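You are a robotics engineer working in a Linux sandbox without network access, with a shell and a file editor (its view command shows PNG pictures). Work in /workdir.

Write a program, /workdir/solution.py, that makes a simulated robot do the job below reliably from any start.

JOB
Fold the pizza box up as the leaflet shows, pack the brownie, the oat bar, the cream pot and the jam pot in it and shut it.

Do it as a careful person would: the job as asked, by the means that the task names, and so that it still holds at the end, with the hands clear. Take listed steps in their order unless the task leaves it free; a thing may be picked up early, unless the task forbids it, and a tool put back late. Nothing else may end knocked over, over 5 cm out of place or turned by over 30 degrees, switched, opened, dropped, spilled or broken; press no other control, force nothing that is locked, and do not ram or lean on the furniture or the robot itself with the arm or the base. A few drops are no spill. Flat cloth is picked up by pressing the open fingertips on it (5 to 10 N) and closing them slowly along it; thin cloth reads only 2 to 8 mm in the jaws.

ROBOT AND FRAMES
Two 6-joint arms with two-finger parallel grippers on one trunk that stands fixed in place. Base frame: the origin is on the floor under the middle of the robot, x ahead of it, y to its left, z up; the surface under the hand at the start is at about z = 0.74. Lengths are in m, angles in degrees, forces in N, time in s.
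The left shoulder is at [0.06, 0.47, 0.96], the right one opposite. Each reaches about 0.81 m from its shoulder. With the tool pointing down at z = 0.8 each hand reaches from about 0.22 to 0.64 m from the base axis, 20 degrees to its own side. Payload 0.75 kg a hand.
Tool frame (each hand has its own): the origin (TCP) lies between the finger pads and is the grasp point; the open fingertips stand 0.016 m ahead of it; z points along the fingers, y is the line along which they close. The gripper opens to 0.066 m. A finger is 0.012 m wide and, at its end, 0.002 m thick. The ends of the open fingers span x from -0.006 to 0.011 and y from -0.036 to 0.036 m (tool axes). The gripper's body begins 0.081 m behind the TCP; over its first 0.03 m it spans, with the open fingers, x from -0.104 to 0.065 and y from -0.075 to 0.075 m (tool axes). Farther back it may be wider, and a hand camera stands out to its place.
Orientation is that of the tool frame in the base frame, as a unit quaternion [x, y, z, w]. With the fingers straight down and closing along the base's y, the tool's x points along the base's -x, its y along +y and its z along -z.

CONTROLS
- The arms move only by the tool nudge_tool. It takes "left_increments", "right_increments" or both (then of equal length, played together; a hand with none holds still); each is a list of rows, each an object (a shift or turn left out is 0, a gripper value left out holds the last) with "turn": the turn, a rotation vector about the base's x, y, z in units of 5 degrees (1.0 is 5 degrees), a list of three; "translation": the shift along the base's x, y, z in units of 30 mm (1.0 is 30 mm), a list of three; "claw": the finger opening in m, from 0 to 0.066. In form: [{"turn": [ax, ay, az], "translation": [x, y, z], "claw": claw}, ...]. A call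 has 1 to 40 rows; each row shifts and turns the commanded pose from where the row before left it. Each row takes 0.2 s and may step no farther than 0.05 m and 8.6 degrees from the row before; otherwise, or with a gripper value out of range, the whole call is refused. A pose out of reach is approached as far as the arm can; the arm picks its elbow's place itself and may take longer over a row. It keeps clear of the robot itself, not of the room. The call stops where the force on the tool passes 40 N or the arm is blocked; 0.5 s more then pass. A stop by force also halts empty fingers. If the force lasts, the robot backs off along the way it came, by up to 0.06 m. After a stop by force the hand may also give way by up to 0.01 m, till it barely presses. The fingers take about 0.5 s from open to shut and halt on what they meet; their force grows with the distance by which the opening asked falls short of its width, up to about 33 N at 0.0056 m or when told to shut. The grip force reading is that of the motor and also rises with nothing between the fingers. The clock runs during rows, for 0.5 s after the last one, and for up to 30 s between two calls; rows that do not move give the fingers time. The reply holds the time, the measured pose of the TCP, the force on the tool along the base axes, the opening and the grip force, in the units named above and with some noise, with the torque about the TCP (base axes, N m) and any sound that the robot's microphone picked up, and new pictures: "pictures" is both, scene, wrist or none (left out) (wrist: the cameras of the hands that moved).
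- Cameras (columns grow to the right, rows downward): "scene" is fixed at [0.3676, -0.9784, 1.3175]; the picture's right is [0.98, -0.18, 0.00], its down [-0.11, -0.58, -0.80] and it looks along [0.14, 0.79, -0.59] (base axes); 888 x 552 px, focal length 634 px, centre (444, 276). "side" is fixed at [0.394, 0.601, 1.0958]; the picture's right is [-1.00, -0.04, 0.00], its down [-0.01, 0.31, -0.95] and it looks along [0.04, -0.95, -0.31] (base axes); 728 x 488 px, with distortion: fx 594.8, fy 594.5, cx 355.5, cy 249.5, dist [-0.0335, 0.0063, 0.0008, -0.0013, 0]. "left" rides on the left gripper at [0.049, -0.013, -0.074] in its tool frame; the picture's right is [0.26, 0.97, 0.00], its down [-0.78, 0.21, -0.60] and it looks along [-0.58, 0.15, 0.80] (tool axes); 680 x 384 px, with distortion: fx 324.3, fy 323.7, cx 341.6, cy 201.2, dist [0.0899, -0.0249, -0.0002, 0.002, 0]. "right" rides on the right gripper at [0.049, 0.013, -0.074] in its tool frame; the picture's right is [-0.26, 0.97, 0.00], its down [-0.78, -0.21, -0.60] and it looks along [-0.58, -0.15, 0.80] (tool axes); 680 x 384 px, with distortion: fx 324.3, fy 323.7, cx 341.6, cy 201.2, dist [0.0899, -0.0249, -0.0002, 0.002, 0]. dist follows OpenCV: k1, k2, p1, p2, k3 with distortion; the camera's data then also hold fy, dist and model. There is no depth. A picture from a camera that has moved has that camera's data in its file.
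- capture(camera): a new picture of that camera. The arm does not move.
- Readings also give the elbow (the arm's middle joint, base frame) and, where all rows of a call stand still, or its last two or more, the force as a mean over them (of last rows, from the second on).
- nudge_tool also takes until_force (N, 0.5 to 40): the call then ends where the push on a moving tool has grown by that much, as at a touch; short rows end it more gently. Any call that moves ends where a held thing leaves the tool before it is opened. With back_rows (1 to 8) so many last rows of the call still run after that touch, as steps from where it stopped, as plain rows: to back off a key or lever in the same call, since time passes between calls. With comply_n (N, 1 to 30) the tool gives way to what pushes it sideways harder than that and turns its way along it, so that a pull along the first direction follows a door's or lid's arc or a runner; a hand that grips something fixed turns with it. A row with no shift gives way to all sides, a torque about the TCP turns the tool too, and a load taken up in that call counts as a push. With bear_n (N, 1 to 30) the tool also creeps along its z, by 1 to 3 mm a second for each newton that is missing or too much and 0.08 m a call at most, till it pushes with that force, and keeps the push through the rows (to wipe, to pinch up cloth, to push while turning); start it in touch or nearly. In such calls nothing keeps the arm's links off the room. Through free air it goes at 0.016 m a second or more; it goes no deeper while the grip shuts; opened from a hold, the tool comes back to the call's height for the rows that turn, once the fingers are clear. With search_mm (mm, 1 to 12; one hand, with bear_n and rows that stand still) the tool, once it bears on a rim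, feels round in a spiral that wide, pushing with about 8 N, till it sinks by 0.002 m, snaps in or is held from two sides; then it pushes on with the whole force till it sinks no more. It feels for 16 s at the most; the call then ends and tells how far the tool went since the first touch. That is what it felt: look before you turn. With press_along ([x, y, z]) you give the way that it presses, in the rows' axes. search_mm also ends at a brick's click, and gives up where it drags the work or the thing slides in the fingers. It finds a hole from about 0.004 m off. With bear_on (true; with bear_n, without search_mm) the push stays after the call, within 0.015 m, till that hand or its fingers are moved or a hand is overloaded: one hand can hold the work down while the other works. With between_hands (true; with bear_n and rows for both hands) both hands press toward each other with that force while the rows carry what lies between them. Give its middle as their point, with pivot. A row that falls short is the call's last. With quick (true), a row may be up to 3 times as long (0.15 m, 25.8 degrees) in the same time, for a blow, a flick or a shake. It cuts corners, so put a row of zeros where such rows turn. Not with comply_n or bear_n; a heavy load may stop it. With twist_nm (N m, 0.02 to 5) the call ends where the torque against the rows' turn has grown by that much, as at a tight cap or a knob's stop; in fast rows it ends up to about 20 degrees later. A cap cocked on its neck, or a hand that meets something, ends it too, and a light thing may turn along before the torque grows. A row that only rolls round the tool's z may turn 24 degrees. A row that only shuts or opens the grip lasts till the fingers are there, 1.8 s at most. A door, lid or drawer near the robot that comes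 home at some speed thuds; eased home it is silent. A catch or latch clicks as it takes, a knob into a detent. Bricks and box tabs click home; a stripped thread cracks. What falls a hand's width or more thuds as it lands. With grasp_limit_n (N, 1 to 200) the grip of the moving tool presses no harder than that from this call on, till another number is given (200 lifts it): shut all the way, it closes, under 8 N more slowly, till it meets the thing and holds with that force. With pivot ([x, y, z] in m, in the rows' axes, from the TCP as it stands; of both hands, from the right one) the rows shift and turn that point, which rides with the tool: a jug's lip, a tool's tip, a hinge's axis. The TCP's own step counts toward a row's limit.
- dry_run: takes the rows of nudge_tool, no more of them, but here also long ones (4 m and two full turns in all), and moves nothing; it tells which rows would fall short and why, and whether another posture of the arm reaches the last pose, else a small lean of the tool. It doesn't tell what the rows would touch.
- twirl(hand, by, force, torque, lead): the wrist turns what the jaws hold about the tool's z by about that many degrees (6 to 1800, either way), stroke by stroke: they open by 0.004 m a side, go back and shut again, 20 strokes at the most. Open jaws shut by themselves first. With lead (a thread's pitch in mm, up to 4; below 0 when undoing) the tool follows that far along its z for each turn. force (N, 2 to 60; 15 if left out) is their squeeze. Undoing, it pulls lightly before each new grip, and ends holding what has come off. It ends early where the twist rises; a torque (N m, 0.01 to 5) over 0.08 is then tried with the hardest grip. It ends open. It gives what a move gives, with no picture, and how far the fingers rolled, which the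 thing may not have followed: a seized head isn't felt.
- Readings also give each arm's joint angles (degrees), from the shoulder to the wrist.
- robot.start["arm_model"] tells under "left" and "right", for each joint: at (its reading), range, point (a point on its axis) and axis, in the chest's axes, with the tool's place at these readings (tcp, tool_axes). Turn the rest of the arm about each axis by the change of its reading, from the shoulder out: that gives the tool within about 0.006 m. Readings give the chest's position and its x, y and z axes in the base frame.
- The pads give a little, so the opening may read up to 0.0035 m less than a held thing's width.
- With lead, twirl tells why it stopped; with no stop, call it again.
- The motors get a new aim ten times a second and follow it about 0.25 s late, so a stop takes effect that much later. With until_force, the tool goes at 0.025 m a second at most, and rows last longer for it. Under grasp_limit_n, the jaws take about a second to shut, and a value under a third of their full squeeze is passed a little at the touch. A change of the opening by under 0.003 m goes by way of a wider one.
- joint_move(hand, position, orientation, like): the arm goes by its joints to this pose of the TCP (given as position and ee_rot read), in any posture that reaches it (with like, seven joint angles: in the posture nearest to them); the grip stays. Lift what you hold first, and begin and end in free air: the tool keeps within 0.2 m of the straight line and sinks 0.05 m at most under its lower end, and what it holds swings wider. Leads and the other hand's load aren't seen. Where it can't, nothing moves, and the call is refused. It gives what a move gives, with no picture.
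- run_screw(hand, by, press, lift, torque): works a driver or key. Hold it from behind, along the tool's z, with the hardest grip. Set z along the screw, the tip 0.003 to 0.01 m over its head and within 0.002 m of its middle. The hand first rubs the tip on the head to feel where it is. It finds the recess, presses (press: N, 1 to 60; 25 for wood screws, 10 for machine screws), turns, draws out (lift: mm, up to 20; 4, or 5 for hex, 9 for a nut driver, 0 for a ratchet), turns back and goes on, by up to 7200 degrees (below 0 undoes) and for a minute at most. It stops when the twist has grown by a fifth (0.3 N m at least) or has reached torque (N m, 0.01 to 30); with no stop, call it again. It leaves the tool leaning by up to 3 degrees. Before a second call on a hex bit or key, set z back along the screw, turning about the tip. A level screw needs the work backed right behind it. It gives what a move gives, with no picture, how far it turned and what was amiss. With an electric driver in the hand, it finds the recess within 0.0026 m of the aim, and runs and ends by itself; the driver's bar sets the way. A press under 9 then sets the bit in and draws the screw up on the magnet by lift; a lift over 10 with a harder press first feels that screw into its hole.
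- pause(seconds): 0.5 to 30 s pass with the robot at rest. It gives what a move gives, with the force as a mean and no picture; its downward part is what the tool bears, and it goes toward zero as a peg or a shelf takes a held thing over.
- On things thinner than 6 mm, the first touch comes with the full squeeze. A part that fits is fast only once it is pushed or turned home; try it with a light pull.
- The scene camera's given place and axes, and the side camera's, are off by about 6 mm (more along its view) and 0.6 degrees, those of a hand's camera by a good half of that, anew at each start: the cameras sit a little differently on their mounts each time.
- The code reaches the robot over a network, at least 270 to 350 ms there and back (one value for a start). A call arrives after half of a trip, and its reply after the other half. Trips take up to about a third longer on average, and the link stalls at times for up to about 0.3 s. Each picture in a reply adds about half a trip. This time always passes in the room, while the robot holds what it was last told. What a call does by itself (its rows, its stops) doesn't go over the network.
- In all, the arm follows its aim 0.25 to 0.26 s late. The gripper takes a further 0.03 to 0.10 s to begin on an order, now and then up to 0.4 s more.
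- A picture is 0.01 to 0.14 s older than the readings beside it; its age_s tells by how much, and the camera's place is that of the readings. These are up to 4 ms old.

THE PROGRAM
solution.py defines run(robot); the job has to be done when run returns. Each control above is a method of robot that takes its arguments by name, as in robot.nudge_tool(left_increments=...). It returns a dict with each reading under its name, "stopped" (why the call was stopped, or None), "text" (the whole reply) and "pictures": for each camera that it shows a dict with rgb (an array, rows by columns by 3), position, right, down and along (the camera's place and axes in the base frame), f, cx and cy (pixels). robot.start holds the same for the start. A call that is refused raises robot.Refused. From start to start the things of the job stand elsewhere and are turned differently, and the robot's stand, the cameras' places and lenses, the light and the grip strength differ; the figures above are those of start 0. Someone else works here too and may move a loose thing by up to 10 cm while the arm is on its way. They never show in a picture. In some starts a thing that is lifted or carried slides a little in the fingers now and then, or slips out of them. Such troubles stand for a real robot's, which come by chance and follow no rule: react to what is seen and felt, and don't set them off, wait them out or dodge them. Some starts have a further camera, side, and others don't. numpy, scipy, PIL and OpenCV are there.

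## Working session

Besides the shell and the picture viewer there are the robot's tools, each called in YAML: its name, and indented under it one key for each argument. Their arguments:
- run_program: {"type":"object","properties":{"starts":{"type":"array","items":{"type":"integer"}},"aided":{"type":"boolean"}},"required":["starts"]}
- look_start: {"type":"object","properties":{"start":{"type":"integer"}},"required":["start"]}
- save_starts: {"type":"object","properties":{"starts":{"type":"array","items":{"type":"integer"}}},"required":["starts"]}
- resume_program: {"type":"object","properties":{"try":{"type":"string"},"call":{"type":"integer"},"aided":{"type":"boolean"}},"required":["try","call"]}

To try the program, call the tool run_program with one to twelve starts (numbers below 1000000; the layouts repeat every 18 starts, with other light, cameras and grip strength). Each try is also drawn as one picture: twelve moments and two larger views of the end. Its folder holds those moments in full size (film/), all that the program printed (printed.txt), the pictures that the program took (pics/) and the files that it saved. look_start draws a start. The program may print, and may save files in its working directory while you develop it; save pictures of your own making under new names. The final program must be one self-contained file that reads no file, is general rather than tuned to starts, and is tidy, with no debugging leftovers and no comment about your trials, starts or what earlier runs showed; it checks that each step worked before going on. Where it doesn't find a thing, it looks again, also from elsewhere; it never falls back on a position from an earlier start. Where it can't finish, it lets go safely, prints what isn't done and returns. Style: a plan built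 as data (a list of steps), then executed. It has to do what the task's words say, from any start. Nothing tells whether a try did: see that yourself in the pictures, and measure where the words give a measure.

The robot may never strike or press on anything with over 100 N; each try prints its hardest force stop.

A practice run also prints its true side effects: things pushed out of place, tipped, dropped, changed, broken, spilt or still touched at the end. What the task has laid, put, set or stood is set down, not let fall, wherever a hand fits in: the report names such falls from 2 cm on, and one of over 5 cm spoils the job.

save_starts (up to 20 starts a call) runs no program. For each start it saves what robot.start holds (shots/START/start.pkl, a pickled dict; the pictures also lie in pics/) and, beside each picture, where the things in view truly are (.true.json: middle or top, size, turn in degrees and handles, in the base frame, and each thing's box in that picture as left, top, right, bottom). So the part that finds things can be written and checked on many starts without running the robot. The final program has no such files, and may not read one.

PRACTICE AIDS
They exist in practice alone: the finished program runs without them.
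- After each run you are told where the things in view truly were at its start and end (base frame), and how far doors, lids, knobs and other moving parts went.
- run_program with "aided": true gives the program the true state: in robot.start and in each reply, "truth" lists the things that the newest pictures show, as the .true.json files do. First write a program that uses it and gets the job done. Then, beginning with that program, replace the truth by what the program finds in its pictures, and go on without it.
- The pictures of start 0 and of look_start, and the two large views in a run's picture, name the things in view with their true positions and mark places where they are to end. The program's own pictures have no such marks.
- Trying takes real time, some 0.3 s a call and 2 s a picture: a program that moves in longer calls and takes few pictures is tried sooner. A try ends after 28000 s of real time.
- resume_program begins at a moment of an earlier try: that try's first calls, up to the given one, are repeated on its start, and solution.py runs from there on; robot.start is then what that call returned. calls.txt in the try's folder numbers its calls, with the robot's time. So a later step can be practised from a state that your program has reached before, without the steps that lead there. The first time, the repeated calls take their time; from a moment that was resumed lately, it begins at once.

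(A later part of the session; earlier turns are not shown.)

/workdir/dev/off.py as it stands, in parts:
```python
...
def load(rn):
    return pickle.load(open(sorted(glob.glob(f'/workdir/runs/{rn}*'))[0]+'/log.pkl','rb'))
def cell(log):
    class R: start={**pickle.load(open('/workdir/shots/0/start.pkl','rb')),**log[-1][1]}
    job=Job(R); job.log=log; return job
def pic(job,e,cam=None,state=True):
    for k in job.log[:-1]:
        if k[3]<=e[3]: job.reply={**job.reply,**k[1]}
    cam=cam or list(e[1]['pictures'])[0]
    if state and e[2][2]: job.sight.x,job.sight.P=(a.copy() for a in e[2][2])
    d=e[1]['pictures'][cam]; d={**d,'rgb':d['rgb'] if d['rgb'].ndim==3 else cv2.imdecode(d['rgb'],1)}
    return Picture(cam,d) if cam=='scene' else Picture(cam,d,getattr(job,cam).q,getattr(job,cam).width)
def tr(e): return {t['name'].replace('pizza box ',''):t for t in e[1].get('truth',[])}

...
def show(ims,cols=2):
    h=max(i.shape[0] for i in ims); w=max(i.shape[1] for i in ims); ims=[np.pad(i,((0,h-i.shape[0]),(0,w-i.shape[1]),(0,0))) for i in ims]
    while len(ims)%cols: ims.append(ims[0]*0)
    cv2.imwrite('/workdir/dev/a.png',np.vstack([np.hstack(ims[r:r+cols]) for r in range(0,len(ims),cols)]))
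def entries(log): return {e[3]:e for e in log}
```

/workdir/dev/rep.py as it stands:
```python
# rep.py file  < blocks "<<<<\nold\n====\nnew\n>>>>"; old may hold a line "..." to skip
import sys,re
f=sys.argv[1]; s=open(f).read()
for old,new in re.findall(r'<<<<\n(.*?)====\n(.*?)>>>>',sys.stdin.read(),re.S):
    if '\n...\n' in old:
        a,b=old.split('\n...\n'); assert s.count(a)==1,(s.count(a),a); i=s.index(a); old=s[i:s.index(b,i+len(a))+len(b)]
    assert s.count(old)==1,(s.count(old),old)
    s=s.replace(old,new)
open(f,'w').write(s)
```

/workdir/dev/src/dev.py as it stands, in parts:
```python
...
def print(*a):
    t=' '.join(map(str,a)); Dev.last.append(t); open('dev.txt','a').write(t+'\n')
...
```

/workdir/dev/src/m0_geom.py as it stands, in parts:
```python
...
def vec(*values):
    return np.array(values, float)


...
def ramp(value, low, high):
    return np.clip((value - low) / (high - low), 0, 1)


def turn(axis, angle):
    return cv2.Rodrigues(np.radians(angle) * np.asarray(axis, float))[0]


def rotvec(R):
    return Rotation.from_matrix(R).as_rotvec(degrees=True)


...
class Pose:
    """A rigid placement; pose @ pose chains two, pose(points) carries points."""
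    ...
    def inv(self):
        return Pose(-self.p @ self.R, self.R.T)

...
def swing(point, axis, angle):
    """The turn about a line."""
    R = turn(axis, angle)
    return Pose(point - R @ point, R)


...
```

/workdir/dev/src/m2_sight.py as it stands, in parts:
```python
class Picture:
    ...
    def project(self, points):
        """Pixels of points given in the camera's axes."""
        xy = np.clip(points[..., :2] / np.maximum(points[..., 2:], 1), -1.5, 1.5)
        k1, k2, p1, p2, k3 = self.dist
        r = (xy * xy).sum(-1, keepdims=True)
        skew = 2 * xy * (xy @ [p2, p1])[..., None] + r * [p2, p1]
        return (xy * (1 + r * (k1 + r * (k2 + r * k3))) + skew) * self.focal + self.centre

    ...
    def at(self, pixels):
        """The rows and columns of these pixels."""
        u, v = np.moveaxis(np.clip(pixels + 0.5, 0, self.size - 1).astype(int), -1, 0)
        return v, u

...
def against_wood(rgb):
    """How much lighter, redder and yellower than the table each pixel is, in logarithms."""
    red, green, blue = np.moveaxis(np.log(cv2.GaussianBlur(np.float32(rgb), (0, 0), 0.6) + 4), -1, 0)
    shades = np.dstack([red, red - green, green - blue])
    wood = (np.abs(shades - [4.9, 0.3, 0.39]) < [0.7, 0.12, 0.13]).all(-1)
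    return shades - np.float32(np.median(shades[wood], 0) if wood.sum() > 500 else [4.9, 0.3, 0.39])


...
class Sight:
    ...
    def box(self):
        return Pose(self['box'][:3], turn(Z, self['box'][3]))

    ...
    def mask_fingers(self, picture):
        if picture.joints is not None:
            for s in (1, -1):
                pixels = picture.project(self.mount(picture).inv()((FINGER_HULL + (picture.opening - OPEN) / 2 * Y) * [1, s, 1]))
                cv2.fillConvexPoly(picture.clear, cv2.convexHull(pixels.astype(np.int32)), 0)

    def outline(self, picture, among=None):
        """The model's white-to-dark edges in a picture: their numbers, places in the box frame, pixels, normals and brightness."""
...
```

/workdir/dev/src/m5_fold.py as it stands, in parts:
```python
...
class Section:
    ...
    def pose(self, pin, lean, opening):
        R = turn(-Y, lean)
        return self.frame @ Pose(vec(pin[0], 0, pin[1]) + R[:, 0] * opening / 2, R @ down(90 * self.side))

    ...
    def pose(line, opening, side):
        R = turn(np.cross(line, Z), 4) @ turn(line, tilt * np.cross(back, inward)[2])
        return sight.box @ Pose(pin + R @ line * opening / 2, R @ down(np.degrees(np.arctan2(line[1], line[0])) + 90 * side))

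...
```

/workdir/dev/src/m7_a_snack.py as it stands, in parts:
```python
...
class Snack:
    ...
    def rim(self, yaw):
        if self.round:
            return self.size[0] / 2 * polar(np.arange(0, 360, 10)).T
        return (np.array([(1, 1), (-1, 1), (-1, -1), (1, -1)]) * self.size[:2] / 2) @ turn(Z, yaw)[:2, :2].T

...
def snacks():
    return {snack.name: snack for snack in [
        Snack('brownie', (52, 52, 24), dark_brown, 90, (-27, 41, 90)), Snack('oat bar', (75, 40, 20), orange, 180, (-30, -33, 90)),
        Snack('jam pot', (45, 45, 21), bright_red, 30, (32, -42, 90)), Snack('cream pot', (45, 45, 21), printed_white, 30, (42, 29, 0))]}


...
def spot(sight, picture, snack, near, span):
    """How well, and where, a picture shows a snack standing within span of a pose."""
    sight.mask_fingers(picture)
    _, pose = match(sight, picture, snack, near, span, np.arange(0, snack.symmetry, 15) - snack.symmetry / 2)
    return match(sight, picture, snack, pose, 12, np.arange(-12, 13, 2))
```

View /workdir/dev/a.png

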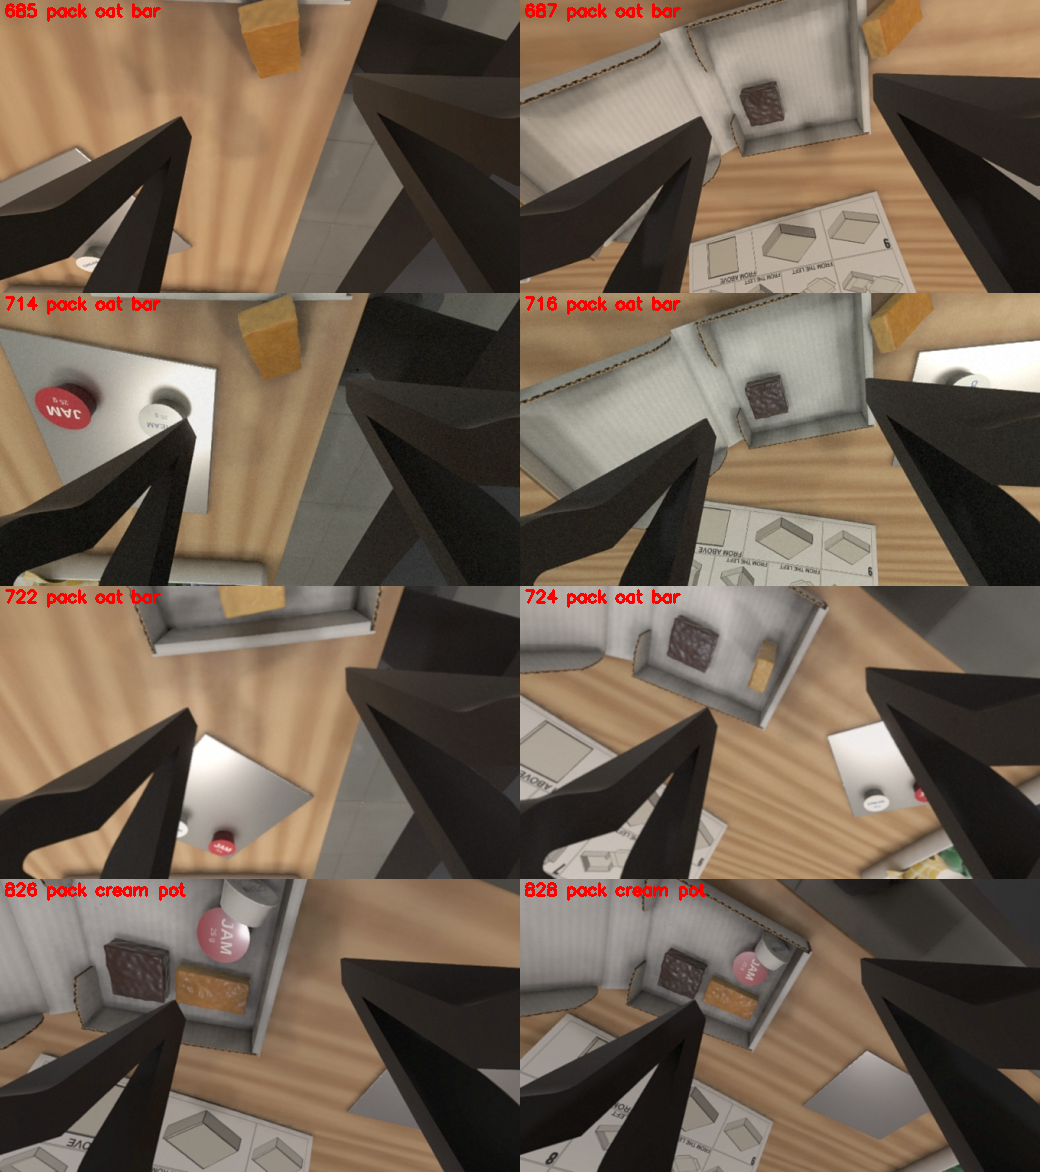

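```bash
cd /workdir/dev; cat > t45.py <<'E'
from off import *
for rn,name,a,b in [('100_start75','oat bar',684,700),('100_start78','oat bar',713,727),('100_start56','oat bar',720,745),('100_start81','jam pot',708,722),('100_start77','cream pot',824,845),('100_start41','cream pot',780,798),('099_start83','oat bar',672,690)]:
    log=load(rn); job=cell(log); E=entries(log); print(rn)
    for n in range(a,b):
        e=E.get(n)
        if e and e[1].get('pictures') and e[2][2]:
            p=pic(job,e); t=tr(e).get(name)
            if t and p.camera!='scene':
                eye=job.sight.eye(p); c=1000*np.array(t['centre']); px=p.project(eye.inv()(c))
                print(' ',n,p.camera,(eye.p-c).round(),px.round(),c,t['tilt'],t['yaw'])
    print(t)
E
python3 t45.py
```

```text
100_start75
  685 right [ 15. -50. 212.] [356.  61.] [352. -89. 774.] 46 -68.0
  687 right [-63. -98. 298.] [491.  27.] [352. -89. 774.] 46 -68.0
  689 right [ 14. -56. 142.] [344. 115.] [352. -89. 774.] 46 -68.0
  691 right [ -62. -102.  291.] [500.  25.] [352. -89. 774.] 46 -68.0
  693 right [ -1. -35. 141.] [320.  66.] [352. -89. 774.] 46 -68.0
  695 right [-59. -99. 290.] [496.  23.] [352. -89. 774.] 46 -68.0
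  697 right [-32.   1. 143.] [326.  51.] [352. -89. 774.] 46 -68.0
  699 right [ -59. -100.  289.] [483.  26.] [352. -89. 774.] 46 -68.0
{'name': 'oat bar', 'centre': [0.352, -0.089, 0.774], 'size': [0.075, 0.04, 0.02], 'yaw': -68.0, 'tilt': 46, 'foot_top_z': [0.74, 0.809]}
100_start78
  714 right [ 20. -53. 215.] [365.  66.] [345. -85. 773.] 42 114.0
  716 right [ -61. -102.  307.] [500.  22.] [345. -85. 773.] 42 114.0
  718 right [ 12. -37. 149.] [340.  68.] [345. -85. 773.] 42 114.0
  720 right [ 48. -21. 170.] [420.  32.] [345. -85. 773.] 42 114.0
  722 right [-22. -52. 173.] [268.  80.] [345. -85. 773.] 42 114.0
  724 right [-62. -99. 302.] [499.  22.] [345. -85. 773.] 42 114.0
  726 right [ 25. -51. 169.] [338.  94.] [345. -85. 773.] 42 114.0
{'name': 'oat bar', 'centre': [0.345, -0.085, 0.773], 'size': [0.075, 0.04, 0.02], 'yaw': 114.0, 'tilt': 42, 'foot_top_z': [0.74, 0.805]}
100_start56
  722 right [ -4. -20. 210.] [336.  -1.] [ 395. -150.  781.] 90 104.0
  724 right [-108.  -31.  306.] [318. 101.] [ 395. -150.  781.] 90 104.0
  727 left [-142.  434.  296.] [ 53. 250.] [ 395. -150.  781.] 90 104.0
  729 left [-130.  335.  292.] [181. 257.] [ 395. -150.  781.] 90 104.0
  731 left [-66. 421. 292.] [-50. 171.] [ 395. -150.  781.] 90 104.0
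  733 left [-22. 351. 295.] [  2. 141.] [ 395. -150.  781.] 90 104.0
  736 right [-160.   10.  293.] [217. 113.] [ 395. -150.  781.] 90 104.0
  738 right [-102. -100.  302.] [393. 128.] [ 395. -150.  781.] 90 104.0
  741 left [-208.  417.  298.] [191. 305.] [ 395. -150.  781.] 90 104.0
  743 left [-30. 446. 292.] [-167.   97.] [ 395. -150.  781.] 90 104.0
{'name': 'oat bar', 'centre': [0.395, -0.15, 0.781], 'size': [0.075, 0.04, 0.02], 'yaw': 104.0, 'tilt': 90, 'foot_top_z': [0.743, 0.818]}
100_start81
  712 right [-24. -57. 232.] [349.  66.] [335. -80. 760.] 79 8.0
  714 right [ -51. -100.  316.] [488.   4.] [335. -80. 760.] 79 8.0
  716 right [-35. -37. 167.] [322.  81.] [335. -80. 760.] 79 8.0
  718 right [  3. -53. 191.] [394.  45.] [335. -80. 760.] 79 8.0
  720 right [-71. -23. 188.] [260.  96.] [335. -80. 760.] 79 8.0
{'name': 'jam pot', 'centre': [0.335, -0.08, 0.76], 'size': [0.045, 0.045, 0.021], 'yaw': 8.0, 'tilt': 79, 'foot_top_z': [0.734, 0.786]}
100_start77
  826 right [-35.  -3. 227.] [333.  19.] [ 336. -156.  763.] 79 -80.0
  828 right [-90. -56. 316.] [336.  94.] [ 336. -156.  763.] 79 -80.0
  831 left [-88. 443. 312.] [ 19. 210.] [ 336. -156.  763.] 79 -80.0
  833 left [-75. 342. 305.] [141. 224.] [ 336. -156.  763.] 79 -80.0
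  835 left [-11. 425. 310.] [-93. 117.] [ 336. -156.  763.] 79 -80.0
  837 left [ 32. 360. 308.] [-52.  84.] [ 336. -156.  763.] 79 -80.0
  840 right [-102.   21.  308.] [245.  46.] [ 336. -156.  763.] 79 -80.0
  842 right [-41. -93. 311.] [424.  62.] [ 336. -156.  763.] 79 -80.0
{'name': 'cream pot', 'centre': [0.336, -0.156, 0.763], 'size': [0.045, 0.045, 0.021], 'yaw': -80.0, 'tilt': 79, 'foot_top_z': [0.731, 0.795]}
100_start41
  782 right [-36.  20. 230.] [306.  15.] [ 338. -207.  763.] 79 -53.0
  784 right [-89. -36. 317.] [323.  84.] [ 338. -207.  763.] 79 -53.0
  787 left [-89. 492. 312.] [-10. 225.] [ 338. -207.  763.] 79 -53.0
  789 left [-74. 388. 307.] [117. 239.] [ 338. -207.  763.] 79 -53.0
  791 left [-11. 474. 310.] [-128.  131.] [ 338. -207.  763.] 79 -53.0
  793 left [ 35. 409. 309.] [-84.  99.] [ 338. -207.  763.] 79 -53.0
  796 right [-109.   65.  309.] [190.   8.] [ 338. -207.  763.] 79 -53.0
{'name': 'cream pot', 'centre': [0.338, -0.207, 0.763], 'size': [0.045, 0.045, 0.021], 'yaw': -53.0, 'tilt': 79, 'foot_top_z': [0.73, 0.796]}
099_start83
  675 right [ 12. -69. 190.] [375. 102.] [ 410. -144.  776.] 43 -82.0
  677 right [-122.  -44.  296.] [421. 112.] [ 410. -144.  776.] 43 -82.0
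  679 right [-10. -37. 140.] [315.  72.] [ 410. -144.  776.] 43 -82.0
  681 right [ -6. -34.  94.] [333. 106.] [ 410. -144.  776.] 43 -82.0
  683 right [ -4. -34. 132.] [337.  74.] [ 410. -144.  776.] 43 -82.0
  685 right [-120.  -41.  296.] [420. 109.] [ 410. -144.  776.] 43 -82.0
  687 right [ -8. -36. 143.] [318.  68.] [ 410. -144.  776.] 43 -82.0
{'name': 'oat bar', 'centre': [0.41, -0.144, 0.776], 'size': [0.075, 0.04, 0.02], 'yaw': -82.0, 'tilt': 43, 'foot_top_z': [0.743, 0.808]}
```

```bash
cd /workdir/dev; cat > t46.py <<'E'
from off import *
from scipy.optimize import minimize
def corners(snack):
    return np.array([(*(share * point), z) for z, share in ((-snack.size[2]/2, 0.82 if snack.round else 1), (snack.size[2]/2, 1)) for point in snack.rim(0)[::2 if snack.round else 1]])
def lie(sight, pictures, snack, near):
    views = []
    C=corners(snack)
    for picture in pictures:
        sight.mask_fingers(picture)
        views.append((picture, sight.eye(picture).inv(), np.float32(snack.colour(*cv2.split(against_wood(picture.rgb))) - 0.4) * picture.clear))
    def fit(v):
        points, total, area = v[:3] + C @ turn(v[3:], 2).T, 0, 1
        for picture, eye, weight in views:
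            mask = cv2.fillConvexPoly(np.zeros(weight.shape, np.uint8), cv2.convexHull(np.int32(16 * picture.project(eye(points)))), 1, 8, 4)
            count = cv2.countNonZero(mask)
            total, area = total + count * cv2.mean(weight, mask)[0], area + count
        return total, total / area / .6
    grid = near + np.mgrid[-80:81:5, -80:81:5, 5:50:5].reshape(3, -1).T
    votes = sum(cv2.blur(weight, (31, 31))[picture.at(picture.project(eye(grid)))] for picture, eye, weight in views)
    middle = grid[votes.argmax()]
    starts = sorted((np.r_[middle, spin / 2] for spin in Rotation.random(200, 0).as_rotvec(degrees=True)), key=lambda v: -fit(v)[0])[:6]
    def polish(v, size): return minimize(lambda v: -fit(v)[0], v, method='Nelder-Mead', options={'initial_simplex': v + size * np.eye(7, 6), 'maxfev': 300})
    best = min((polish(v,10) for v in starts), key=lambda r: r.fun)
    best = polish(best.x,4).x
    return fit(best)[1], Pose(best[:3], turn(best[3:], 2)), views
ims=[]
for rn,name,ns in [('100_start75','oat bar',(685,687,697)),('100_start78','oat bar',(714,716,720)),('100_start56','oat bar',(724,736,738)),('100_start81','jam pot',(712,718,720)),('100_start77','cream pot',(828,840,842)),('099_start83','oat bar',(675,677,679))]:
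    log=load(rn); job=cell(log); E=entries(log)
    ps=[pic(job,E[n]) for n in ns]; t=tr(E[ns[0]])[name]; c=1000*np.array(t['centre']); sn=job.snacks[name]
    t0=time.time(); score,pose,views=lie(job.sight,ps,sn,vec(c[0]+20,c[1]-20,741))
    print(rn,name,'%.2f'%score,pose.p-c,'tilt %.0f/%d'%(np.degrees(np.arccos(pose.R[2,2])),t['tilt']),'yaw %.0f/%.0f'%(np.degrees(np.arctan2(pose.R[1,0],pose.R[0,0])),t['yaw']),pose.R[2].round(2).tolist(),'%.1fs'%(time.time()-t0))
    row=[]
    for p,eye,w in views:
        px=p.project(eye(pose(corners(sn)))); u,v=p.project(eye(c)).astype(int)
        for im in (p.rgb[:,:,::-1].copy(),cv2.cvtColor(np.uint8(255*(w+.4)),cv2.COLOR_GRAY2BGR)):
            cv2.polylines(im,[cv2.convexHull(np.int32(px))],True,(0,255,0)); im=np.pad(im,((90,90),(90,90),(0,0)))[v:v+180,u:u+180]; ims.append(im)
show(ims,6)
E
python3 t46.py
```

```text
100_start75 oat bar 0.89 [-0.1 -1.6 -5.7] tilt 131/46 yaw 111/-68 [-0.75, 0.06, -0.66] 1.2s
100_start78 oat bar 0.92 [ 2.5  4.1 -8.9] tilt 135/42 yaw 115/114 [-0.7, -0.04, -0.71] 0.9s
100_start56 oat bar -0.19 [ 27.5   4.2 -23.7] tilt 89/90 yaw 10/104 [-0.9, -0.44, 0.02] 1.0s
100_start81 jam pot 0.89 [ 2.2 -0.4 -0.7] tilt 82/79 yaw 9/8 [-0.22, -0.96, 0.15] 0.9s
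100_start77 cream pot -0.50 [ 12621.6   5246.1 -29440.4] tilt 77/79 yaw 50/-80 [-0.86, -0.46, 0.22] 1.0s
099_start83 oat bar 0.85 [ -0.1   2.7 -10.4] tilt 44/43 yaw -82/-82 [-0.69, 0.06, 0.72] 0.9s
```

View /workdir/dev/a.png

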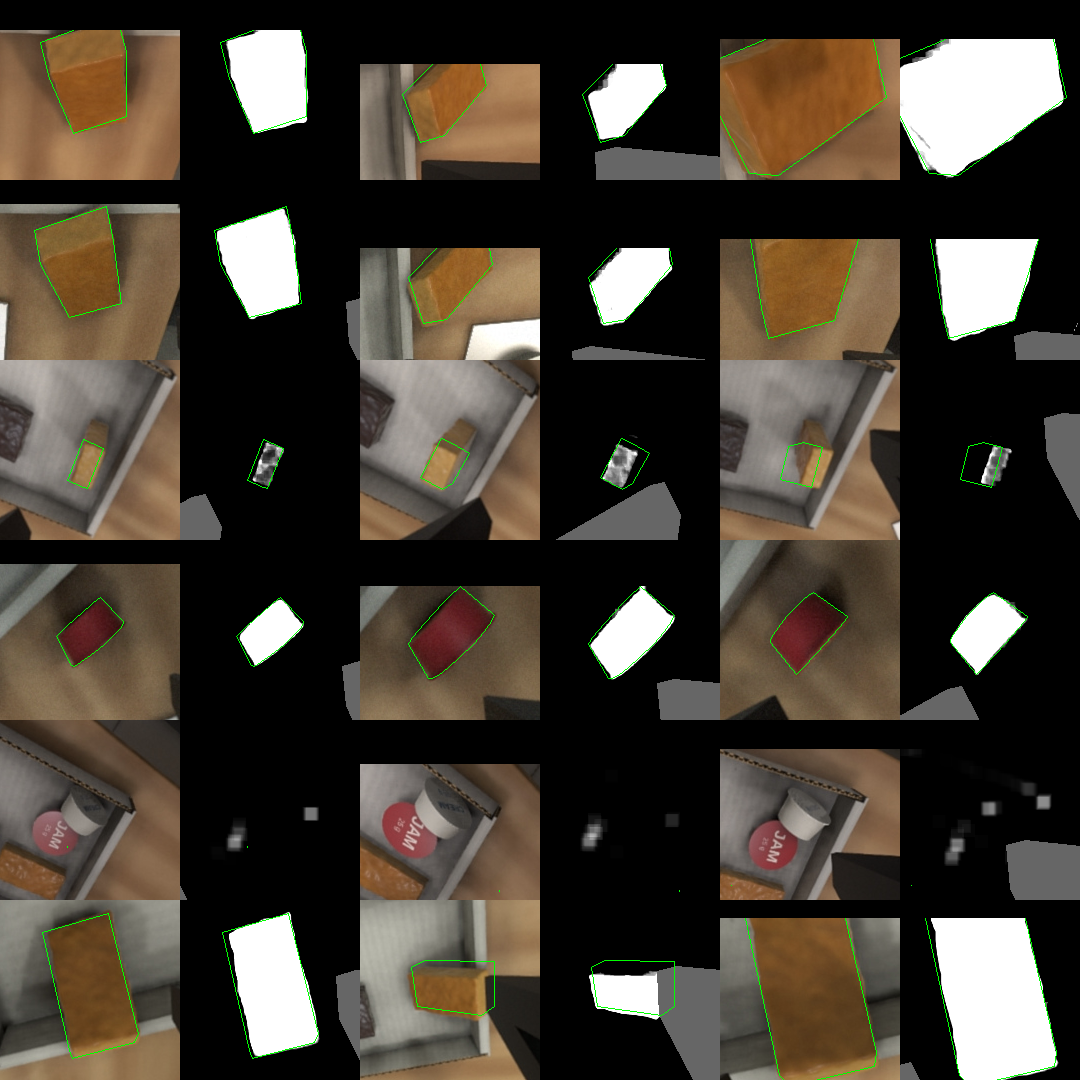

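```bash
cd /workdir/dev; python3 rep.py src/m0_geom.py <<'E'
<<<<
from scipy.spatial.transform import Rotation
====
from scipy.optimize import minimize
from scipy.spatial.transform import Rotation
>>>>
E
python3 rep.py src/m7_a_snack.py <<'E'
<<<<
        self.round, self.pose, self.dropped, self.in_doubt = symmetry < 90, None, False, False
====
        self.round, self.pose, self.dropped, self.stays = symmetry < 90, None, False, False
        self.corners = np.array([(*share * point, z) for z, share in ((0, 0.82 if self.round else 1), (size[2], 1)) for point in self.rim(0)])

    @property
    def tilt(self):
        return np.degrees(np.arccos(np.clip(self.pose.R[2, 2], -1, 1)))
>>>>
E
cat >> src/m7_a_snack.py <<'E'
def make_out(sight, pictures, snack):
    """How well, and in what pose near its last, the outline of a snack that lies any way round fits its colour in several pictures."""
    def placed(v):
        pose = Pose(v[:3], turn(v[3:], 2)) @ Pose(-snack.size[2] / 2 * Z)
        return pose + max(0, sight.box.p[2] - pose(snack.corners)[:, 2].min()) * Z

    def cover(v):
        """The weight and the number of the pixels within the outline."""
        sums, points = np.zeros(2), placed(v)(snack.corners)
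        for picture, eye, weight in views:
            mask = cv2.fillConvexPoly(np.zeros(weight.shape, np.uint8), cv2.convexHull(np.int32(16 * picture.project(eye(points)))), 1, cv2.LINE_8, 4)
            sums += cv2.countNonZero(mask) * vec(cv2.mean(weight, mask)[0], 1)
        return sums

    def polished(v, reach):
        return minimize(lambda v: -cover(v)[0], v, method='Nelder-Mead', options={'initial_simplex': v + reach * np.eye(7, 6), 'maxfev': 300}).x

    views = []
    for picture in pictures:
        sight.mask_fingers(picture)
        colour = snack.colour(*cv2.split(against_wood(picture.rgb)))
        views.append((picture, sight.eye(picture).inv(), np.float32(colour - (1 - colour) * (0.7 - 0.55 * picture.wood)) * picture.clear))
    grid = [*snack.pose.p[:2], sight.box.p[2]] + np.mgrid[-80:81:5, -80:81:5, 10:50:5].reshape(3, -1).T
    middle = grid[sum(cv2.blur(weight, (31, 31))[picture.at(picture.project(eye(grid)))] for picture, eye, weight in views).argmax()]
    starts = [np.r_[middle, rotvec(turn(Z, yaw) @ turn(axis, tilt)) / 2] for yaw in range(0, 360, 20) for axis in (X, Y) for tilt in (0, 30, 60, 90)]
    fits = [polished(v, 10) for v in sorted(starts, key=lambda v: -cover(v)[0])[::2][:10]]
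    best = polished(max(fits, key=lambda v: cover(v)[0]), 4)
    weight, count = cover(best)
    pose = placed(best)
    upside_down = pose.R[2, 2] < (-0.5 if snack.round else 0)
    return weight / max(count, 1), pose @ swing(snack.size[2] / 2 * Z, X, 180 * upside_down)


E
tail -c 200 src/m7_a_snack.py | cat -A | tail -4; grep -n -B4 "^def make_out" src/m7_a_snack.py
cat > t47.py <<'E'
from off import *
cases=[('100_start75','oat bar',(685,687,697)),('100_start78','oat bar',(714,716,720)),('100_start56','oat bar',(724,736,738)),('100_start81','jam pot',(712,718,720)),('100_start77','cream pot',(828,840,842)),('099_start83','oat bar',(675,677,679)),
 ('100_start77','brownie',(828,840,842)),('100_start77','oat bar',(828,840,842)),('100_start77','jam pot',(828,840,842)),('100_start56','brownie',(724,736,738)),('100_start56','jam pot',(727,729,731)),('100_start56','cream pot',(727,729,731)),
 ('100_start41','brownie',(782,784,796)),('100_start41','oat bar',(782,784,796)),('100_start41','jam pot',(782,784,796))]
ims=[];last=None
for rn,name,ns in cases:
    if rn!=last: log=load(rn); job=cell(log); E=entries(log); last=rn
    ps=[pic(job,E[n]) for n in ns]; t=[tr(E[n])[name] for n in ns if name in tr(E[n])][0]; c=1000*np.array(t['centre']); sn=job.snacks[name]
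    sn.pose=Pose([c[0]+20,c[1]-20,745])
    t0=time.time(); score,pose=make_out(job.sight,ps,sn); sn.pose=pose
    print(rn,name,'%.2f'%score,pose(sn.size[2]/2*Z)-c,'tilt %.0f/%d'%(sn.tilt,t['tilt']),'yaw %.0f/%.0f'%(np.degrees(np.arctan2(pose.R[1,0],pose.R[0,0])),t['yaw']),pose.R[2].round(2).tolist(),'%.1fs'%(time.time()-t0))
E
python3 t47.py
```

```text
    upside_down = pose.R[2, 2] < (-0.5 if snack.round else 0)$
    return weight / max(count, 1), pose @ swing(snack.size[2] / 2 * Z, X, 180 * upside_down)$
$
$
85-    """How well, and where, a picture shows a snack standing within span of a pose."""
86-    sight.mask_fingers(picture)
87-    _, pose = match(sight, picture, snack, near, span, np.arange(0, snack.symmetry, 15) - snack.symmetry / 2)
88-    return match(sight, picture, snack, pose, 12, np.arange(-12, 13, 2))
89:def make_out(sight, pictures, snack):
100_start75 oat bar 0.85 [-1.5 -0.1 -0.6] tilt 44/46 yaw 115/-68 [-0.7, -0.0, 0.71] 1.6s
100_start78 oat bar 0.87 [3.8 1.9 1.6] tilt 46/42 yaw 115/114 [-0.72, 0.01, 0.69] 1.4s
100_start56 oat bar 0.04 [12.1  2.5  2.3] tilt 87/90 yaw 10/104 [-0.9, -0.42, 0.06] 1.6s
100_start81 jam pot 0.90 [ 1.9 -0.6  1.3] tilt 81/79 yaw -172/8 [0.17, 0.97, 0.16] 1.6s
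100_start77 cream pot -0.09 [132.5 196.   -2. ] tilt 52/79 yaw 149/-80 [-0.5, 0.61, 0.62] 2.6s
099_start83 oat bar 0.83 [-1.2  2.7 -6.4] tilt 35/43 yaw -83/-82 [-0.57, 0.0, 0.82] 2.1s
100_start77 brownie 0.62 [ 2.7 -2.8  8.6] tilt 28/0 yaw 94/6 [-0.03, 0.46, 0.89] 1.4s
100_start77 oat bar 0.64 [ 4.6 -4.8  7.7] tilt 40/0 yaw 95/96 [-0.01, 0.64, 0.77] 2.2s
100_start77 jam pot 0.70 [ 9.2 -4.8  7.9] tilt 69/0 yaw -105/9 [-0.55, 0.76, 0.36] 2.4s
100_start56 brownie 0.71 [-3.1  2.3 10.6] tilt 28/0 yaw 92/-174 [-0.1, 0.46, 0.88] 1.6s
100_start56 jam pot 0.95 [ 4.6  1.7 -0.7] tilt 10/0 yaw -88/143 [-0.01, 0.17, 0.98] 1.4s
100_start56 cream pot 0.32 [ 5.6 -1.3 15. ] tilt 90/0 yaw -31/143 [-1.0, 0.05, -0.01] 2.2s
100_start41 brownie 0.61 [ 2.5 -2.4 10.6] tilt 31/0 yaw -8/7 [-0.51, -0.07, 0.85] 1.4s
100_start41 oat bar 0.71 [ 5.  -3.5  7.3] tilt 38/0 yaw 95/97 [-0.0, 0.61, 0.79] 1.4s
100_start41 jam pot 0.86 [ 5.7 -2.7  2.7] tilt 6/0 yaw -11/7 [0.08, 0.08, 0.99] 1.5s
```

```bash
cd /workdir/dev; cat > t48.py <<'E'
from off import *
ims=[]
for rn,name,ns in [('100_start56','oat bar',(724,736,738)),('100_start77','oat bar',(828,840)),('100_start41','oat bar',(782,))]:
    log=load(rn); job=cell(log); E=entries(log)
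    for n in ns:
        p=pic(job,E[n]); t=tr(E[n])[name]; c=1000*np.array(t['centre'])+[20,-30,0]; u,v=p.project(job.sight.eye(p).inv()(c)).astype(int)
        l,r,y=cv2.split(against_wood(p.rgb))
        for im in (p.rgb[:,:,::-1].copy(),ramp(l,-1.5,.5),ramp(r,-.35,.25),ramp(y,-.45,.25),ramp(r+y,-.55,-.3)):
            if im.ndim==2: im=cv2.cvtColor(np.uint8(255*im),cv2.COLOR_GRAY2BGR)
            ims.append(np.pad(im,((90,90),(100,100),(0,0)))[v:v+180,u:u+200])
show(ims,5)
E
python3 t48.py
```

```text
(no output)
```

View /workdir/dev/a.png

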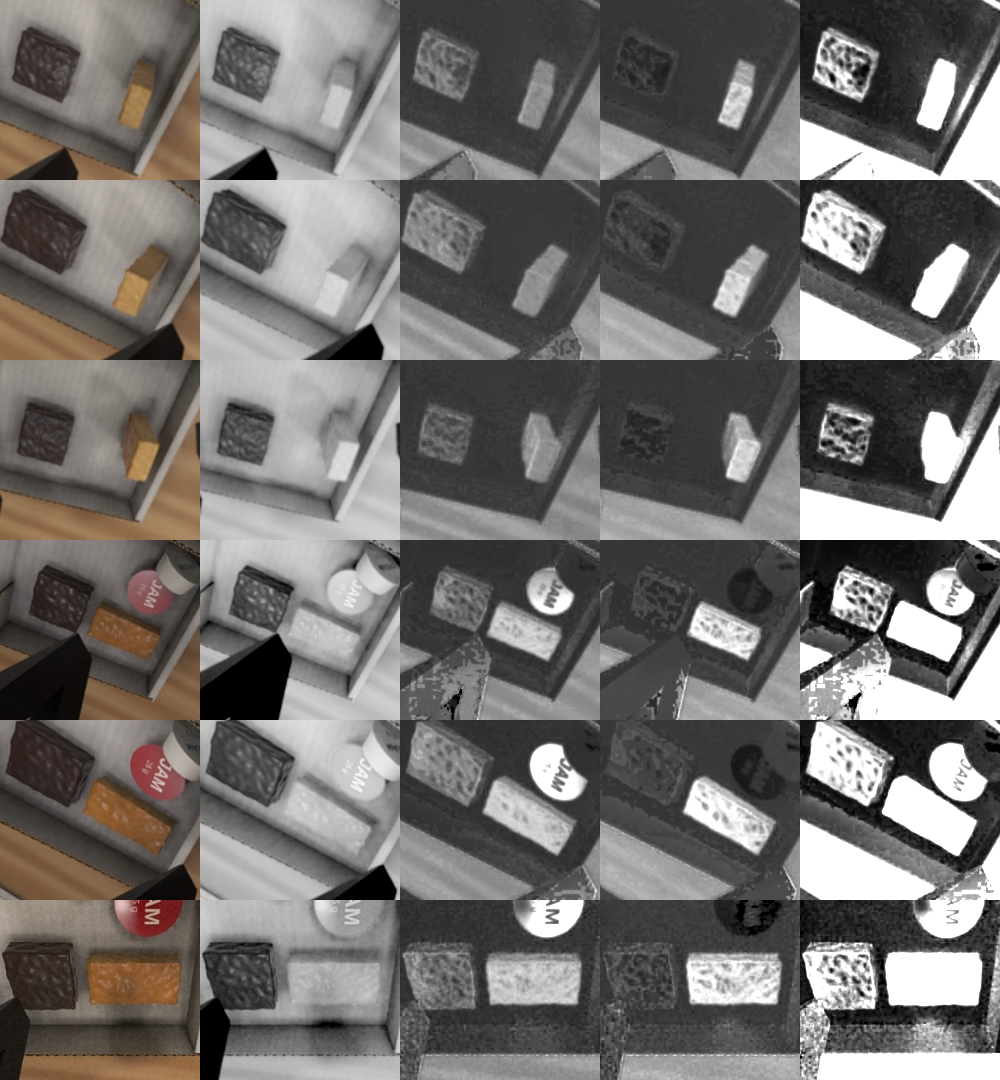

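```bash
cd /workdir/dev; python3 rep.py src/m7_a_snack.py <<'E'
<<<<
np.arange(-12, 13, 2))
def make_out(
====
np.arange(-12, 13, 2))


def make_out(
>>>>
<<<<
        colour = snack.colour(*cv2.split(against_wood(picture.rgb)))
        views.append((picture, sight.eye(picture).inv(), np.float32(colour - (1 - colour) * (0.7 - 0.55 * picture.wood)) * picture.clear))
====
        eye, (light, red, yellow) = sight.eye(picture).inv(), cv2.split(against_wood(picture.rgb))
        rim = picture.project((eye @ sight.box)([(74, 74, 46), (-74, 74, 46), (-74, -74, 46), (74, -74, 46)]))
        colour, inside = snack.colour(light, red, yellow), cv2.fillConvexPoly(np.zeros(light.shape, np.uint8), np.int32(rim), 1)
        tint = np.where(inside, ramp(red + yellow, -0.45, -0.3), 0.55 * picture.wood)
        views.append((picture, eye, np.float32(colour + (1 - colour) * (tint - 0.7)) * picture.clear))
>>>>
E
cat >> t47.py <<'E'
    sp=[spot(job.sight,p,sn,Pose([c[0]+20,c[1]-20,745]),100) for p in ps]; P=np.array([s[1].p for s in sp]); print('      flat',[round(s[0],2) for s in sp],np.linalg.norm(P-P.mean(0),axis=1),[round(rotvec(s[1].R)[2]) for s in sp])
E
python3 t47.py
```

```text
100_start75 oat bar 0.85 [-1.5 -0.1 -0.6] tilt 44/46 yaw 115/-68 [-0.7, -0.0, 0.71] 1.6s
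      flat [0.59, 0.42, 0.63] [ 9.4 14.4  6.1] [-69, -73, -52]
100_start78 oat bar 0.87 [3.8 1.9 1.6] tilt 46/42 yaw 115/114 [-0.72, 0.01, 0.69] 1.5s
      flat [0.62, 0.46, 0.38] [ 5.1 11.2  6.7] [-64, -58, -69]
100_start56 oat bar 0.04 [12.1  2.5  2.3] tilt 87/90 yaw 10/104 [-0.9, -0.42, 0.06] 1.5s
      flat [0.11, 0.13, 0.11] [5.5 5.  1.7] [9, 2, 18]
100_start81 jam pot 0.90 [ 1.9 -0.6  1.3] tilt 81/79 yaw -172/8 [0.17, 0.97, 0.16] 1.6s
      flat [0.46, 0.46, 0.43] [4.7 2.7 2.4] [0, 0, 0]
100_start77 cream pot -0.09 [132.5 196.   -2. ] tilt 52/79 yaw 149/-80 [-0.5, 0.61, 0.62] 1.7s
      flat [0.09, 0.09, 0.08] [0.3 0.7 0.3] [0, 0, 0]
099_start83 oat bar 0.83 [-1.2  2.7 -6.4] tilt 35/43 yaw -83/-82 [-0.57, 0.0, 0.82] 1.5s
      flat [0.98, 0.63, 0.7] [ 6.  10.5  5.4] [-81, 73, -92]
100_start77 brownie 0.62 [ 2.7 -2.8  8.6] tilt 28/0 yaw 94/6 [-0.03, 0.46, 0.89] 1.4s
      flat [0.7, 0.75, 0.7] [0.5 2.4 2.7] [8, 6, 6]
100_start77 oat bar 0.64 [ 4.6 -4.8  7.7] tilt 40/0 yaw 95/96 [-0.01, 0.64, 0.77] 1.3s
      flat [0.61, 0.68, 0.66] [0.3 1.1 1.2] [-86, -84, -86]
100_start77 jam pot 0.70 [ 9.2 -4.8  7.9] tilt 69/0 yaw -105/9 [-0.55, 0.76, 0.36] 1.3s
      flat [0.84, 1.04, 1.23] [0.5 0.7 0.7] [0, 0, 0]
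100_start56 brownie 0.71 [-3.1  2.3 10.6] tilt 28/0 yaw 92/-174 [-0.1, 0.46, 0.88] 2.2s
      flat [0.89, 0.85, 0.87] [0.7 2.4 1.7] [6, 4, 6]
100_start56 jam pot 0.95 [ 4.6  1.7 -0.7] tilt 10/0 yaw -88/143 [-0.01, 0.17, 0.98] 1.9s
      flat [1.33, 1.23, 1.4] [0.7 0.7 0.5] [0, 0, 0]
100_start56 cream pot 0.32 [ 5.6 -1.3 15. ] tilt 90/0 yaw -31/143 [-1.0, 0.05, -0.01] 1.5s
      flat [0.58, 0.03, 0.66] [31.4 62.  30.6] [0, 0, 0]
100_start41 brownie 0.61 [ 2.5 -2.4 10.6] tilt 31/0 yaw -8/7 [-0.51, -0.07, 0.85] 1.6s
      flat [0.55, 0.58, 0.69] [2.1 4.6 2.6] [6, 6, 8]
100_start41 oat bar 0.71 [ 5.  -3.5  7.3] tilt 38/0 yaw 95/97 [-0.0, 0.61, 0.79] 1.8s
      flat [0.68, 0.73, 0.71] [1.1 1.2 0.3] [-84, -84, -83]
100_start41 jam pot 0.86 [ 5.7 -2.7  2.7] tilt 6/0 yaw -11/7 [0.08, 0.08, 0.99] 1.9s
      flat [1.28, 1.43, 1.36] [0.7 0.5 0.7] [0, 0, 0]Traceback (most recent call last):
  File "/workdir/dev/rep.py", line 7, in <module>
    assert s.count(old)==1,(s.count(old),old)
           ^^^^^^^^^^^^^^^
AssertionError: (0, 'np.arange(-12, 13, 2))\ndef make_out(\n')
```

```bash
cd /workdir/dev; python3 - <<'E'
s=open('src/m7_a_snack.py').read(); s=s.replace("2))\ndef make_out","2))\n\n\ndef make_out"); open('src/m7_a_snack.py','w').write(s)
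E
python3 rep.py src/m7_a_snack.py <<'E'
<<<<
        colour = snack.colour(*cv2.split(against_wood(picture.rgb)))
        views.append((picture, sight.eye(picture).inv(), np.float32(colour - (1 - colour) * (0.7 - 0.55 * picture.wood)) * picture.clear))
====
        eye, (light, red, yellow) = sight.eye(picture).inv(), cv2.split(against_wood(picture.rgb))
        rim = picture.project((eye @ sight.box)([(74, 74, 46), (-74, 74, 46), (-74, -74, 46), (74, -74, 46)]))
        colour, inside = snack.colour(light, red, yellow), cv2.fillConvexPoly(np.zeros(light.shape, np.uint8), np.int32(rim), 1)
        tint = np.where(inside, ramp(red + yellow, -0.45, -0.3), 0.55 * picture.wood)
        views.append((picture, eye, np.float32(colour + (1 - colour) * (tint - 0.7)) * picture.clear))
>>>>
E
python3 t47.py | grep -v flat; head -c 600 src/m7_pack.py | head -5; tail -3 src/m7_a_snack.py | cat -A | tail -3; sed -n 1,40p src/m1_card.py
```

```text
100_start75 oat bar 0.85 [-1.5 -0.1 -0.6] tilt 44/46 yaw 115/-68 [-0.7, -0.0, 0.71] 1.4s
100_start78 oat bar 0.87 [3.8 1.9 1.6] tilt 46/42 yaw 115/114 [-0.72, 0.01, 0.69] 2.5s
100_start56 oat bar 0.37 [ 2.4  1.  -2.1] tilt 89/90 yaw -8/104 [-1.0, 0.05, 0.01] 2.0s
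100_start81 jam pot 0.90 [ 1.9 -0.6  1.3] tilt 81/79 yaw -172/8 [0.17, 0.97, 0.16] 1.4s
100_start77 cream pot 0.30 [ 42.6 -17.1   0.1] tilt 90/79 yaw -93/-80 [-0.37, 0.93, 0.0] 1.5s
099_start83 oat bar 0.86 [-0.5  1.1 -5.3] tilt 35/43 yaw 97/-82 [0.56, -0.07, 0.82] 1.6s
100_start77 brownie 0.62 [ 3.1 -2.6  6.7] tilt 24/0 yaw 94/6 [-0.01, 0.41, 0.91] 1.5s
100_start77 oat bar 0.68 [ 5.  -5.7  3.5] tilt 21/0 yaw 95/96 [-0.0, 0.35, 0.94] 1.4s
100_start77 jam pot 0.75 [ 9.6 -5.8  7. ] tilt 41/0 yaw -161/9 [-0.59, 0.28, 0.75] 1.4s
100_start56 brownie 0.70 [-1.9  1.7  7.4] tilt 25/0 yaw 95/-174 [-0.01, 0.42, 0.91] 1.4s
100_start56 jam pot 0.95 [ 4.6  1.7 -0.7] tilt 10/0 yaw -88/143 [-0.01, 0.17, 0.98] 1.3s
100_start56 cream pot 0.32 [ 5.6 -1.3 15. ] tilt 90/0 yaw -31/143 [-1.0, 0.05, -0.01] 1.4s
100_start41 brownie 0.56 [-10.4   7.4  22. ] tilt 86/0 yaw -99/7 [0.56, -0.82, 0.08] 1.5s
100_start41 oat bar 0.72 [ 4.8 -4.3  3.3] tilt 20/0 yaw 97/97 [-0.0, 0.34, 0.94] 1.4s
100_start41 jam pot 0.89 [ 8.1 -3.5  8.4] tilt 39/0 yaw 139/7 [-0.56, -0.3, 0.77] 1.5s


TRAY = 5
LIKELY, SURE = 0.35, 0.55

    return weight / max(count, 1), pose @ swing(snack.size[2] / 2 * Z, X, 180 * upside_down)$
$
$
CARD = 3.0


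class Panel:
    """A convex piece of the blank, as it lies flat, with the crease that joins it to its parent."""

    def __init__(self, parent, crease, out, outline):
        self.parent, self.out = parent, vec(*out, 0)
        self.crease, self.axis = vec(*crease, CARD / 2), np.cross(self.out, Z)
        self.outline = np.array(outline, float)
        along = np.roll(self.outline, -1, 0) - self.outline
        normals = unit(along[:, ::-1] * [1, -1])
        self.normals = normals * np.sign((self.outline[0] - self.outline.mean(0)) @ normals[0])
        self.planes = np.vstack([Z, -Z, np.c_[self.normals, np.zeros(len(normals))]])
        self.limits = np.r_[CARD, 0, (self.normals * self.outline).sum(1)]

    def covers(self, points):
        return (points[:, :2] @ self.normals.T <= self.limits[2:]).all(1)


def strip(y0, half0, y1, half1, x=0):
    return [(x - half0, y0), (x + half0, y0), (x + half1, y1), (x - half1, y1)]


def blank():
    panels = {
        'floor': Panel(None, (0, 0), (0, 1), strip(-91.5, 86.5, 91.5, 86.5)),
        'front wall': Panel('floor', (0, -91.5), (0, -1), strip(-91.5, 88, -134.6, 88)),
        'wall top': Panel('front wall', (0, -134.6), (0, -1), strip(-134.6, 83.5, -141.6, 83.5)),
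        'inner wall': Panel('wall top', (0, -141.6), (0, -1), strip(-141.6, 83.5, -182.3, 81.2)),
        'back wall': Panel('floor', (0, 91.5), (0, 1), strip(91.5, 87, 135.2, 87)),
        'lid': Panel('back wall', (0, 135.2), (0, 1), strip(135.2, 82.7, 308, 82.7)),
        'lid flap': Panel('lid', (0, 308.6), (0, 1), strip(308, 77.3, 342, 66))}
    for side, s in (('right', 1), ('left', -1)):
        for name, parent, crease, out, outline in [
                ('side', 'floor', (86.5, 0), (1, 0), [(86.5, -88), (129.8, -88), (129.8, 88), (86.5, 88)]),
                ('front ear', side + ' side', (0, -88), (0, -1), [(90, -88), (90, -143.8), (118, -143.8), (128, -123), (128, -88)]),
                ('back ear', side + ' side', (0, 88), (0, 1), [(90, 88), (90, 138.2), (118, 138.2), (128, 118), (128, 88)]),
                ('lid wing', 'lid', (81.5, 0), (1, 0), [(82.7, 139.5), (94.5, 144.4), (106.8, 159), (117.3, 178.6), (117.3, 287), (82.7, 301.2)]),
                ('tab', 'inner wall', (0, -182), (0, -1), strip(-182.3, 16.5, -185.2, 15, 48))]:
```

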